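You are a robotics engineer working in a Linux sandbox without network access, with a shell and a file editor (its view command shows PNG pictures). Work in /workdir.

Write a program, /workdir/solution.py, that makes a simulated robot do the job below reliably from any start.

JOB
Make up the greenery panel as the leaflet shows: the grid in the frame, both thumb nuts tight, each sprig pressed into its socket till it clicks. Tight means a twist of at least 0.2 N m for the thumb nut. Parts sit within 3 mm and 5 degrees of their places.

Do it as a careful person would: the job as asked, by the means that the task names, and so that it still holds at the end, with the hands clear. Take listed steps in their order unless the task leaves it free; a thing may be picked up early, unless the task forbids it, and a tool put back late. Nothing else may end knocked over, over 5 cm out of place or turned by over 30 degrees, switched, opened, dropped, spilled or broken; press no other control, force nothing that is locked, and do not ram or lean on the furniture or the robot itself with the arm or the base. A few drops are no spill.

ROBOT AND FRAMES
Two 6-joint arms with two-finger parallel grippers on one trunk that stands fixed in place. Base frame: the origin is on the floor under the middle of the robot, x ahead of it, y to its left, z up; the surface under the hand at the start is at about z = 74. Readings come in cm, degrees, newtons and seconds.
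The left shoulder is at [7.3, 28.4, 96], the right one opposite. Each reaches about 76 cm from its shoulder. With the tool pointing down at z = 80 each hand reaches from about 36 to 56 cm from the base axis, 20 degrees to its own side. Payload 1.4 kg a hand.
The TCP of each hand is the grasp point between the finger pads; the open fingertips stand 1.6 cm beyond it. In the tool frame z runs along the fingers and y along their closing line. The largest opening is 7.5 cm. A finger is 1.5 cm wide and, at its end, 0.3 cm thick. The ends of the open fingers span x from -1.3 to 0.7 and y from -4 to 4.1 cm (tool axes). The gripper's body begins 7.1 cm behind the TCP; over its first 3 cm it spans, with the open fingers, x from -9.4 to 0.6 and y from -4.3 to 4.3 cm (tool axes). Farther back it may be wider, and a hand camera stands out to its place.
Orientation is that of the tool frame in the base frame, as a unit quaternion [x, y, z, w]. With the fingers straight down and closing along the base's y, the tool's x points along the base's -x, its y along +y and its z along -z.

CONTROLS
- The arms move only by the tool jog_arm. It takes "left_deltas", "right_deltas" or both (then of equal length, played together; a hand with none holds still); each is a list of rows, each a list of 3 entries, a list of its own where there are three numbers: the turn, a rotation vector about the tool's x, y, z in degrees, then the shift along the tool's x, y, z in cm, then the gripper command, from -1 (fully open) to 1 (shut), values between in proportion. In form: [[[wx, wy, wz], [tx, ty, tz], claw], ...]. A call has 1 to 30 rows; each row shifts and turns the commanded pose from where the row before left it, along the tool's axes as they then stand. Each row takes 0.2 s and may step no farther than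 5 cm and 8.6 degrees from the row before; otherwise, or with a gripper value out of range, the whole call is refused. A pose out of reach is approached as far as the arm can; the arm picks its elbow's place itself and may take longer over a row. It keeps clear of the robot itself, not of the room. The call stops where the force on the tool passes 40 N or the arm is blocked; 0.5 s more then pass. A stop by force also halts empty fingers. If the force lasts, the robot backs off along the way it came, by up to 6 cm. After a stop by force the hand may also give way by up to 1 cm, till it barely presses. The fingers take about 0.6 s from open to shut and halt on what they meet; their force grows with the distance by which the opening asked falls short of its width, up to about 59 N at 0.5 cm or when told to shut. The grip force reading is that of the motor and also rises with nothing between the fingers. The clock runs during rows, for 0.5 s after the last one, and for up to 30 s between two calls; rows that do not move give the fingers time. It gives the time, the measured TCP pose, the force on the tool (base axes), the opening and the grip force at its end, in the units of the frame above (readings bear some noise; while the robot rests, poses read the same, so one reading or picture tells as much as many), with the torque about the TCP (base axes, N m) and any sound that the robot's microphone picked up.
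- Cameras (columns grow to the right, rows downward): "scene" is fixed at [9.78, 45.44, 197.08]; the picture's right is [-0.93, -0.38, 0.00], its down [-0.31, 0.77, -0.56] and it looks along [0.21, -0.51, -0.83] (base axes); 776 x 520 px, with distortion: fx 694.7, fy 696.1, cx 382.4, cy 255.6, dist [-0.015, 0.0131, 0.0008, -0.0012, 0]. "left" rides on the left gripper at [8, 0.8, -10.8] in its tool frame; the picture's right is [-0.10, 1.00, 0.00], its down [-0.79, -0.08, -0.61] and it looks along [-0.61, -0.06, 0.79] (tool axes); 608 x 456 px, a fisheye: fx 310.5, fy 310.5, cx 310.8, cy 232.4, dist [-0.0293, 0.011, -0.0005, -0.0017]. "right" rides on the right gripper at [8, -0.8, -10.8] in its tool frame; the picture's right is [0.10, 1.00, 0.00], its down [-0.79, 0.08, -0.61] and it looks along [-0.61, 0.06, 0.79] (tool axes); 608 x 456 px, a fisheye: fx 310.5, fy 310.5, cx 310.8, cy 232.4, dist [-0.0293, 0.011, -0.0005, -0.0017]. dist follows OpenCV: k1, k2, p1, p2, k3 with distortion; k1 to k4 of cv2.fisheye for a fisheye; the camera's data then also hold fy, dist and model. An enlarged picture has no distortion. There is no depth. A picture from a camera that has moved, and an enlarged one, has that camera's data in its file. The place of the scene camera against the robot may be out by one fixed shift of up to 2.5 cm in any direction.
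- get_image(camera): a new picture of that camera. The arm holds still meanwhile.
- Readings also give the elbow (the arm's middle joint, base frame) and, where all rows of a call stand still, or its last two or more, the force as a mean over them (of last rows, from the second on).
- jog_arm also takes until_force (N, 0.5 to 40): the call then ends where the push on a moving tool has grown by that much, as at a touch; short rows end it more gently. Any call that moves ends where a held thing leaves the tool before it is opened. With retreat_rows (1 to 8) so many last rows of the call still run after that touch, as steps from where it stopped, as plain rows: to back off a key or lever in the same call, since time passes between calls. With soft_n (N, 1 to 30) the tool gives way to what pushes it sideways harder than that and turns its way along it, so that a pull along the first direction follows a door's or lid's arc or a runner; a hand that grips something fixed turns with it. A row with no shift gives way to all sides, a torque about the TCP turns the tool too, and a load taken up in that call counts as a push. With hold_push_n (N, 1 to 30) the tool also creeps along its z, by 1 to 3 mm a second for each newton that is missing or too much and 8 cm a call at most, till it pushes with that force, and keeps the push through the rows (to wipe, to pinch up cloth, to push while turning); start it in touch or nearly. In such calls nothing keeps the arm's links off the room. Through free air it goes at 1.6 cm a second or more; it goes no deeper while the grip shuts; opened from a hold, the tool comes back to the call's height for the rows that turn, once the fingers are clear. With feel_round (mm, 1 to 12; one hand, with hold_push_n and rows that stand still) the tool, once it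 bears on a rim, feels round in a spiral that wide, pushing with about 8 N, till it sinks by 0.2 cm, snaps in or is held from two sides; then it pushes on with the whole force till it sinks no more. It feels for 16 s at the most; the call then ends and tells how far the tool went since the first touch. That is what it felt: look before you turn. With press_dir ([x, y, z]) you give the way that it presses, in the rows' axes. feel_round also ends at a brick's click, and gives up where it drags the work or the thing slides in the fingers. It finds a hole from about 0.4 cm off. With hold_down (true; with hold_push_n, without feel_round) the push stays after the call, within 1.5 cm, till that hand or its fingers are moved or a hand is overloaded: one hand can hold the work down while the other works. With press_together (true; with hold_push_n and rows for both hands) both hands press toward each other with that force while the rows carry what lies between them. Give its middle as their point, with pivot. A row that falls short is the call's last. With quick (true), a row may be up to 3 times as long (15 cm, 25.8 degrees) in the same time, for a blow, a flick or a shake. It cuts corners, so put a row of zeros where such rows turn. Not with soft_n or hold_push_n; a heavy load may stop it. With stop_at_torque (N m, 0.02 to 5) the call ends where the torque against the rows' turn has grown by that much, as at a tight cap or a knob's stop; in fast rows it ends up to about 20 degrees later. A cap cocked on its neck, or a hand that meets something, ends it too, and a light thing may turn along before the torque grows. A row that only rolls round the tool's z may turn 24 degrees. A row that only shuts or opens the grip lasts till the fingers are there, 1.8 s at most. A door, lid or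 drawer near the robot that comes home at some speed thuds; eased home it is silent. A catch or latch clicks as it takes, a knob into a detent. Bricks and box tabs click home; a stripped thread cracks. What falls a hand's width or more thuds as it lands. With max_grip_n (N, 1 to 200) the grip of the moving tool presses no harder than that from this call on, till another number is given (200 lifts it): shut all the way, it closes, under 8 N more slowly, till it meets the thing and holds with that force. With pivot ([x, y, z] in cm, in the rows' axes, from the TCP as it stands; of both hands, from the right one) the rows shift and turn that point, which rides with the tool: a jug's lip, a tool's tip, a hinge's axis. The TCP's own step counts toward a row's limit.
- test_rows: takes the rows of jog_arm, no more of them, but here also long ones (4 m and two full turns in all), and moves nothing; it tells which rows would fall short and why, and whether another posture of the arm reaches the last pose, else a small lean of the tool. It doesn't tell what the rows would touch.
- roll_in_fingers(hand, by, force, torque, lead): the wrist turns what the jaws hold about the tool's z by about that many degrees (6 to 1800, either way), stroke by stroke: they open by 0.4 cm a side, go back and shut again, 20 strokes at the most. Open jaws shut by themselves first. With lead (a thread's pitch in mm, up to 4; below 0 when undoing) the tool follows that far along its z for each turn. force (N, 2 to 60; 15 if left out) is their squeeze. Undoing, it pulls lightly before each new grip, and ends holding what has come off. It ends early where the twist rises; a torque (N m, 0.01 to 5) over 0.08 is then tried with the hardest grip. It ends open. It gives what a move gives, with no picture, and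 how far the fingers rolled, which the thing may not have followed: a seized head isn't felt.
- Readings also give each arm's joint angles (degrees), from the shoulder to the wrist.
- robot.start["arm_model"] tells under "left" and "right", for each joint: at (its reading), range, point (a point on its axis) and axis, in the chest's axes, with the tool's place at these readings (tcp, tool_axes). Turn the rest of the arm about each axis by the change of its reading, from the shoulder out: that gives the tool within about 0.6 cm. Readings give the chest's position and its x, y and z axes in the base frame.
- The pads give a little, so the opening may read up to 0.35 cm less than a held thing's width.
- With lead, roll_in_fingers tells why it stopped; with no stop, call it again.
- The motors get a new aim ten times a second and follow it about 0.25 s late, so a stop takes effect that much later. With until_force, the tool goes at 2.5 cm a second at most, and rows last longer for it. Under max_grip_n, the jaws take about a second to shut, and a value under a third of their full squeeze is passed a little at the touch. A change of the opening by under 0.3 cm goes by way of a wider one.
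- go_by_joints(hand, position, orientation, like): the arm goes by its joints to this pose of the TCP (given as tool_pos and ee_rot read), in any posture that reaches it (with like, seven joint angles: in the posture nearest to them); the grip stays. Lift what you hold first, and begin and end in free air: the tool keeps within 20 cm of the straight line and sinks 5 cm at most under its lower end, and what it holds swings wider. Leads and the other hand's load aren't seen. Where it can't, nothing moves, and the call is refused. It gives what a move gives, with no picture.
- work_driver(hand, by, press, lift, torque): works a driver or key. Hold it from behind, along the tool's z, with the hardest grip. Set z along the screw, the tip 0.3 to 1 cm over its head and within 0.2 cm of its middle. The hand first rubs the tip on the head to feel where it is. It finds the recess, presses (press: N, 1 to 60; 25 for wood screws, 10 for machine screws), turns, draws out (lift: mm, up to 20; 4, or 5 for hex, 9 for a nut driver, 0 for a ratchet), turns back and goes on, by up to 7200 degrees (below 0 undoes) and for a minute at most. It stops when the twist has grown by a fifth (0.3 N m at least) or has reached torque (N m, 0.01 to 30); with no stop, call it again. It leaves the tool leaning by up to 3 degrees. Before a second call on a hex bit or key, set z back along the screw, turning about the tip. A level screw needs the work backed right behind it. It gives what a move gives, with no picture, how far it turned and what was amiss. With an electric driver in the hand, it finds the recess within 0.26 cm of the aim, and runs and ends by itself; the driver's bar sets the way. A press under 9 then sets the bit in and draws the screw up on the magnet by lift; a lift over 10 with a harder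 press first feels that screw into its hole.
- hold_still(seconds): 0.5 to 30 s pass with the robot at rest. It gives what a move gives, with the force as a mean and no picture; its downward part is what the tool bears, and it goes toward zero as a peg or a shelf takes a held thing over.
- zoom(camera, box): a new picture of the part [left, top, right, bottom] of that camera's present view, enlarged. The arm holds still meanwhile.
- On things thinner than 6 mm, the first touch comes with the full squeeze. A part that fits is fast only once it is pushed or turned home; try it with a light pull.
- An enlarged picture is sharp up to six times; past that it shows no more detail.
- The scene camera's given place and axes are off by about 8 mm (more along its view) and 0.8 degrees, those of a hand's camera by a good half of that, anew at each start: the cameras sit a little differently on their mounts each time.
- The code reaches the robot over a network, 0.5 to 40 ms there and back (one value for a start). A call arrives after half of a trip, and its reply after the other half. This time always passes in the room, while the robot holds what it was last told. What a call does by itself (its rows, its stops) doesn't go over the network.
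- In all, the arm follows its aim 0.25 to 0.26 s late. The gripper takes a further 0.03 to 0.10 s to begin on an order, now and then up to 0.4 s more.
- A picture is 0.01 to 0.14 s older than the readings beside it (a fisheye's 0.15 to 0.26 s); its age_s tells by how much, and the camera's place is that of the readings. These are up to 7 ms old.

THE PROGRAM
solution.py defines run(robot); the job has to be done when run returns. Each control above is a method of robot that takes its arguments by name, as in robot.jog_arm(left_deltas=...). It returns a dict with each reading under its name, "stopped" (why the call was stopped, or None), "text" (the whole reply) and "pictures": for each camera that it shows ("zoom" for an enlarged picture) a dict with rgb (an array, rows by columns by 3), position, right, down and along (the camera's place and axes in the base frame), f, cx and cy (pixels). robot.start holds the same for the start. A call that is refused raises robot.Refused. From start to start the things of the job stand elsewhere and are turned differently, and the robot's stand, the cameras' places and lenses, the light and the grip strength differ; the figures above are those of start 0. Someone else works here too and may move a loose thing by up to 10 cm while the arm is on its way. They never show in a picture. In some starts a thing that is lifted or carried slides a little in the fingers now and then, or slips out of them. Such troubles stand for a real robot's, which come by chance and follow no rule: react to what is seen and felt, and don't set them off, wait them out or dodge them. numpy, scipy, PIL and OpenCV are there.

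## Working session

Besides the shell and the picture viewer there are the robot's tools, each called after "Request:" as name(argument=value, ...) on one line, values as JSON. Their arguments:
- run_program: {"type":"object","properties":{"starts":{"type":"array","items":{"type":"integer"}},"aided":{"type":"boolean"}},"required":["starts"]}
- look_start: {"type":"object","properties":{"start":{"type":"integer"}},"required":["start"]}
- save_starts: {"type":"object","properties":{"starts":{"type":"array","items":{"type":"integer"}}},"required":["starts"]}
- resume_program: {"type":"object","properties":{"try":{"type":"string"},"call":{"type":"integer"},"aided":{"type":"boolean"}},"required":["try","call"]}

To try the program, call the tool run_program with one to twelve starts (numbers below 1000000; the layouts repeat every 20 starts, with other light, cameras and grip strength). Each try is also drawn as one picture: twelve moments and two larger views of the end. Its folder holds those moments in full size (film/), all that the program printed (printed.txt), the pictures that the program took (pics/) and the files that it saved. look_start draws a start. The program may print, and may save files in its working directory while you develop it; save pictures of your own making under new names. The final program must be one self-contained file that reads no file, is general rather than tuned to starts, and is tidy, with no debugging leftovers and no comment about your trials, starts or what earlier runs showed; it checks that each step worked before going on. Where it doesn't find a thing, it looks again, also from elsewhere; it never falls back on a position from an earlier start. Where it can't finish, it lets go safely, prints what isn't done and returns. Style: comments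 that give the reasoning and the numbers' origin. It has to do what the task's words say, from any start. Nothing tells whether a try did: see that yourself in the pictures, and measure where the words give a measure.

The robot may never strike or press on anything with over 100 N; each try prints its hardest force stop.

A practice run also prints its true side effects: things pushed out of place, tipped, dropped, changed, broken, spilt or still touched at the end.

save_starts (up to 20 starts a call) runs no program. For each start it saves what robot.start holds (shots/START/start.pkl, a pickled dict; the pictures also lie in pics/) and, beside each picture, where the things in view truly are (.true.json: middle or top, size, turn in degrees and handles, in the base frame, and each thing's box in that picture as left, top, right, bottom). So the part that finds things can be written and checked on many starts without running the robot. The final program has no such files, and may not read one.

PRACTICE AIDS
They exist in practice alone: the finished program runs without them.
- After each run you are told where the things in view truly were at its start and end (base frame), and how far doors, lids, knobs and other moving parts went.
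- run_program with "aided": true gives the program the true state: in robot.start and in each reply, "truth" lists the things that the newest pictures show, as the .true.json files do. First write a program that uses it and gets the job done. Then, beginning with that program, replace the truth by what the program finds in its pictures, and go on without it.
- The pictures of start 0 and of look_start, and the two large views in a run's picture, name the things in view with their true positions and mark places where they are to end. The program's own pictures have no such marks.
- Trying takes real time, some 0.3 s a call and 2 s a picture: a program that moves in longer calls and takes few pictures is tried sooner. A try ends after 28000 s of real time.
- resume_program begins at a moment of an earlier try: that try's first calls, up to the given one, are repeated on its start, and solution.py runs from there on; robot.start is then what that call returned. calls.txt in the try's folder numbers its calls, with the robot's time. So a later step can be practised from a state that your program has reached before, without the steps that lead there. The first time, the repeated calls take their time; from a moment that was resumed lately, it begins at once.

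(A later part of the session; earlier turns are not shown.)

View /workdir/runs/052_start186/film.png

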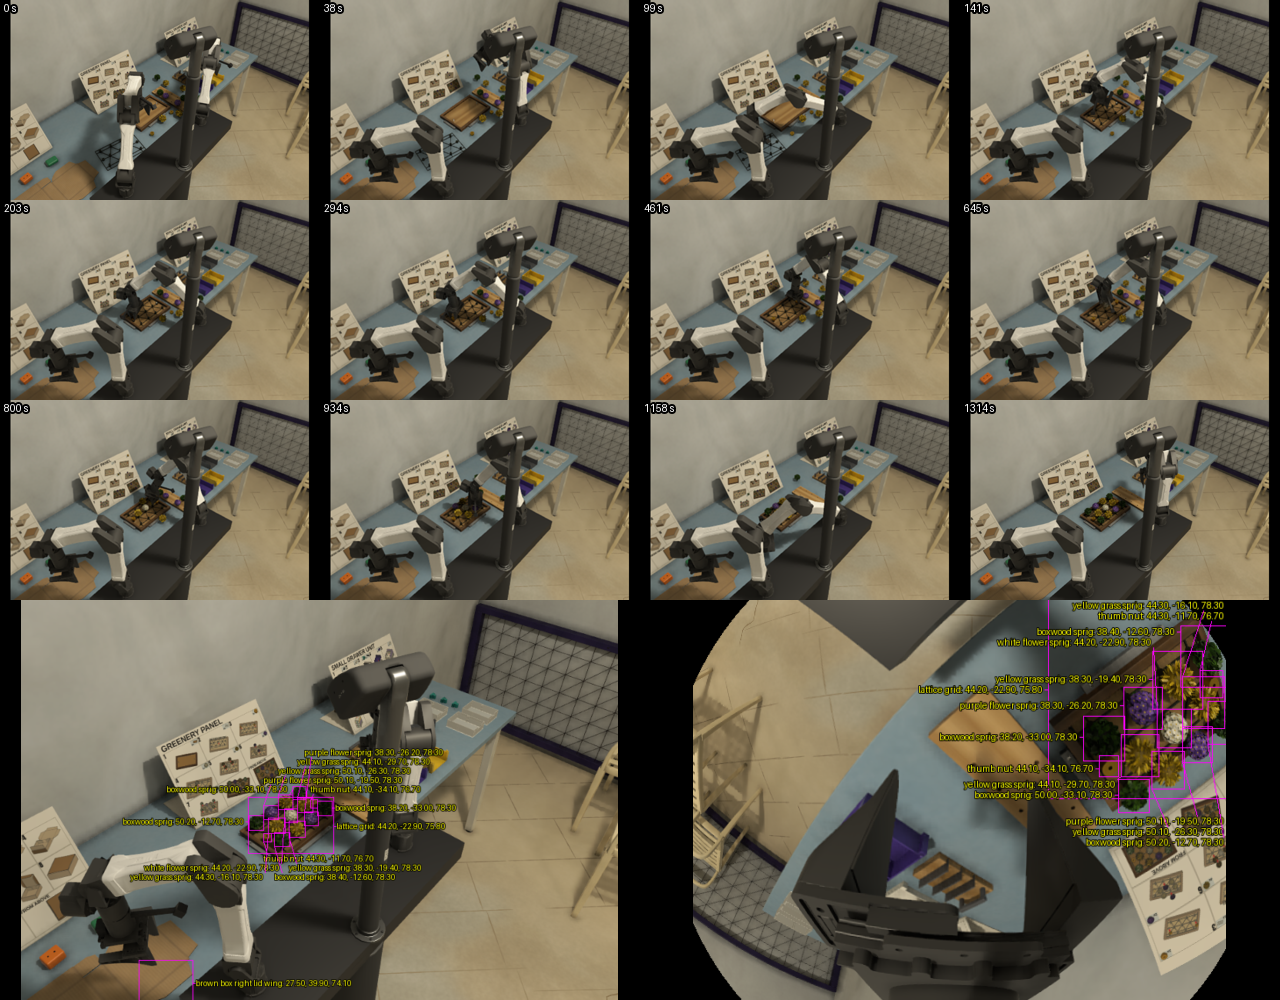

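View /workdir/view/ends_174_193.png

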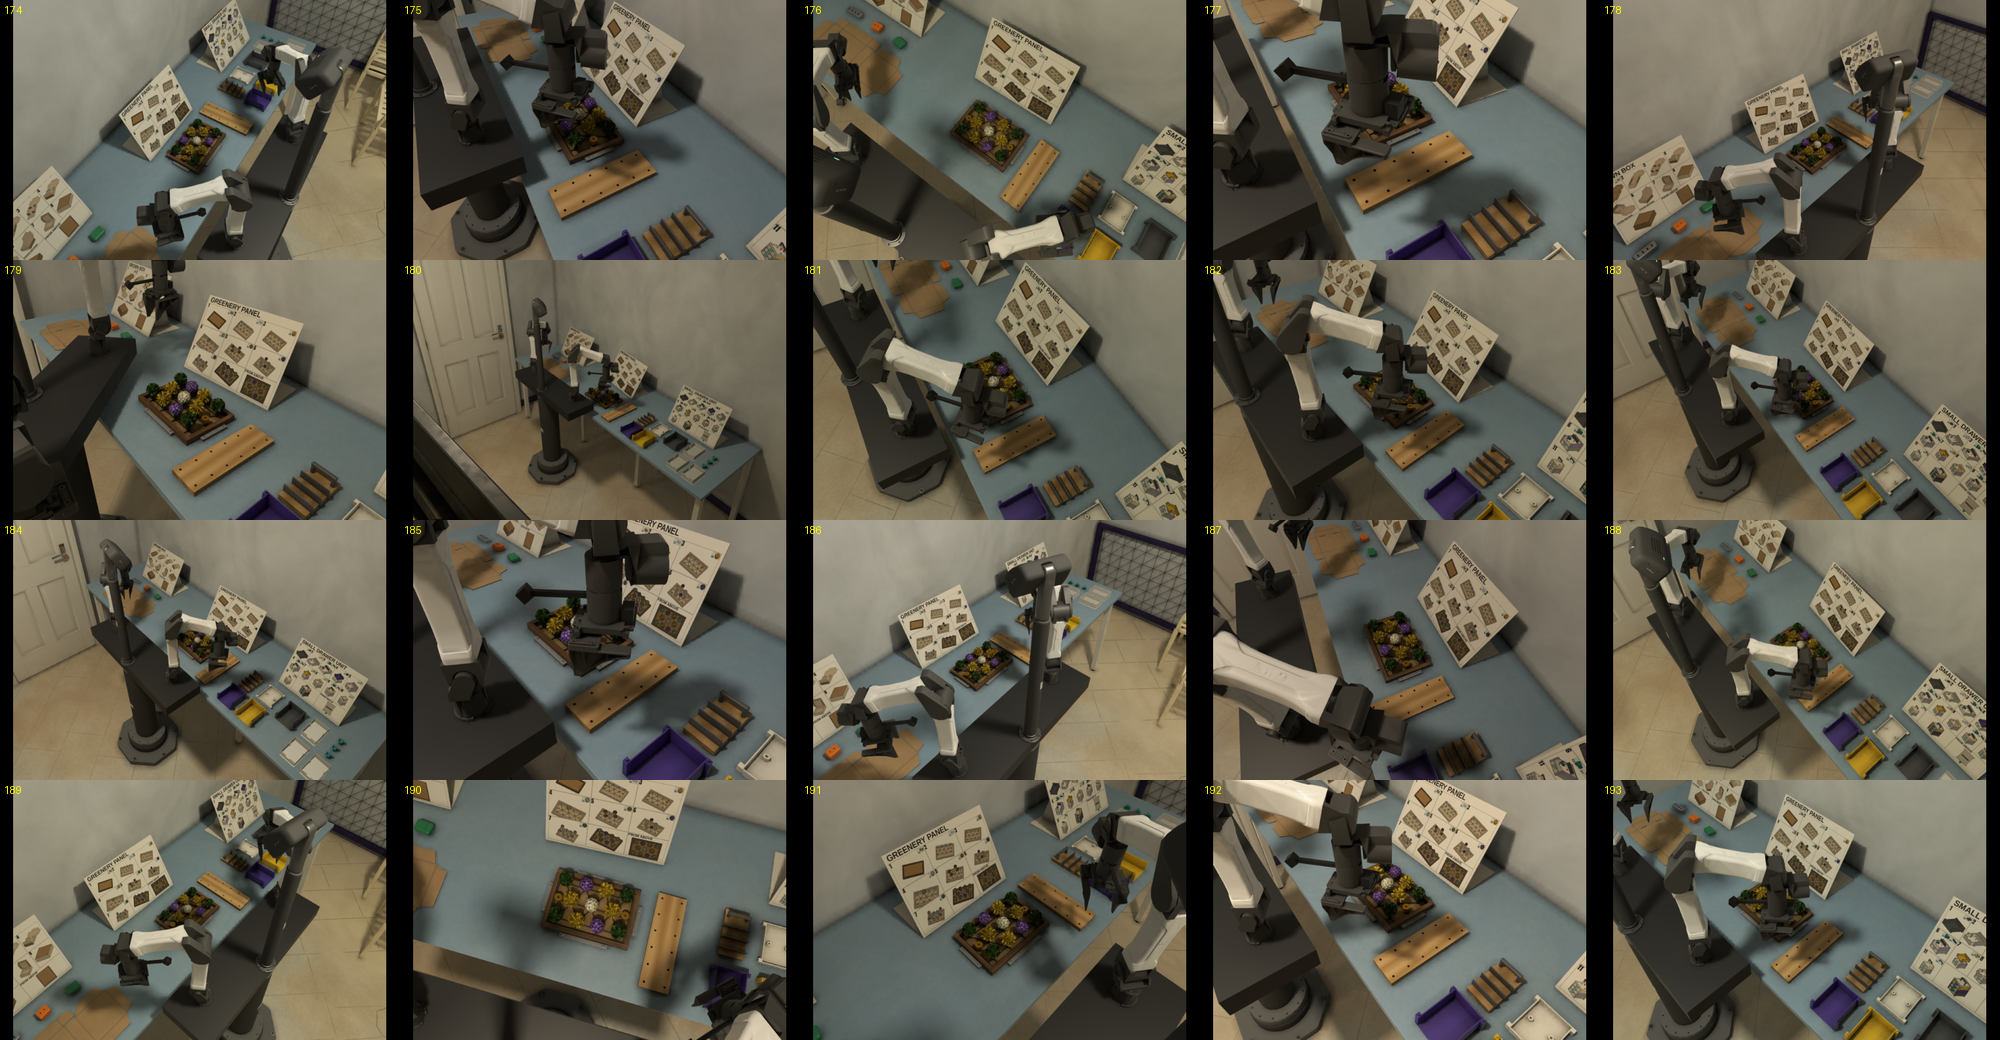

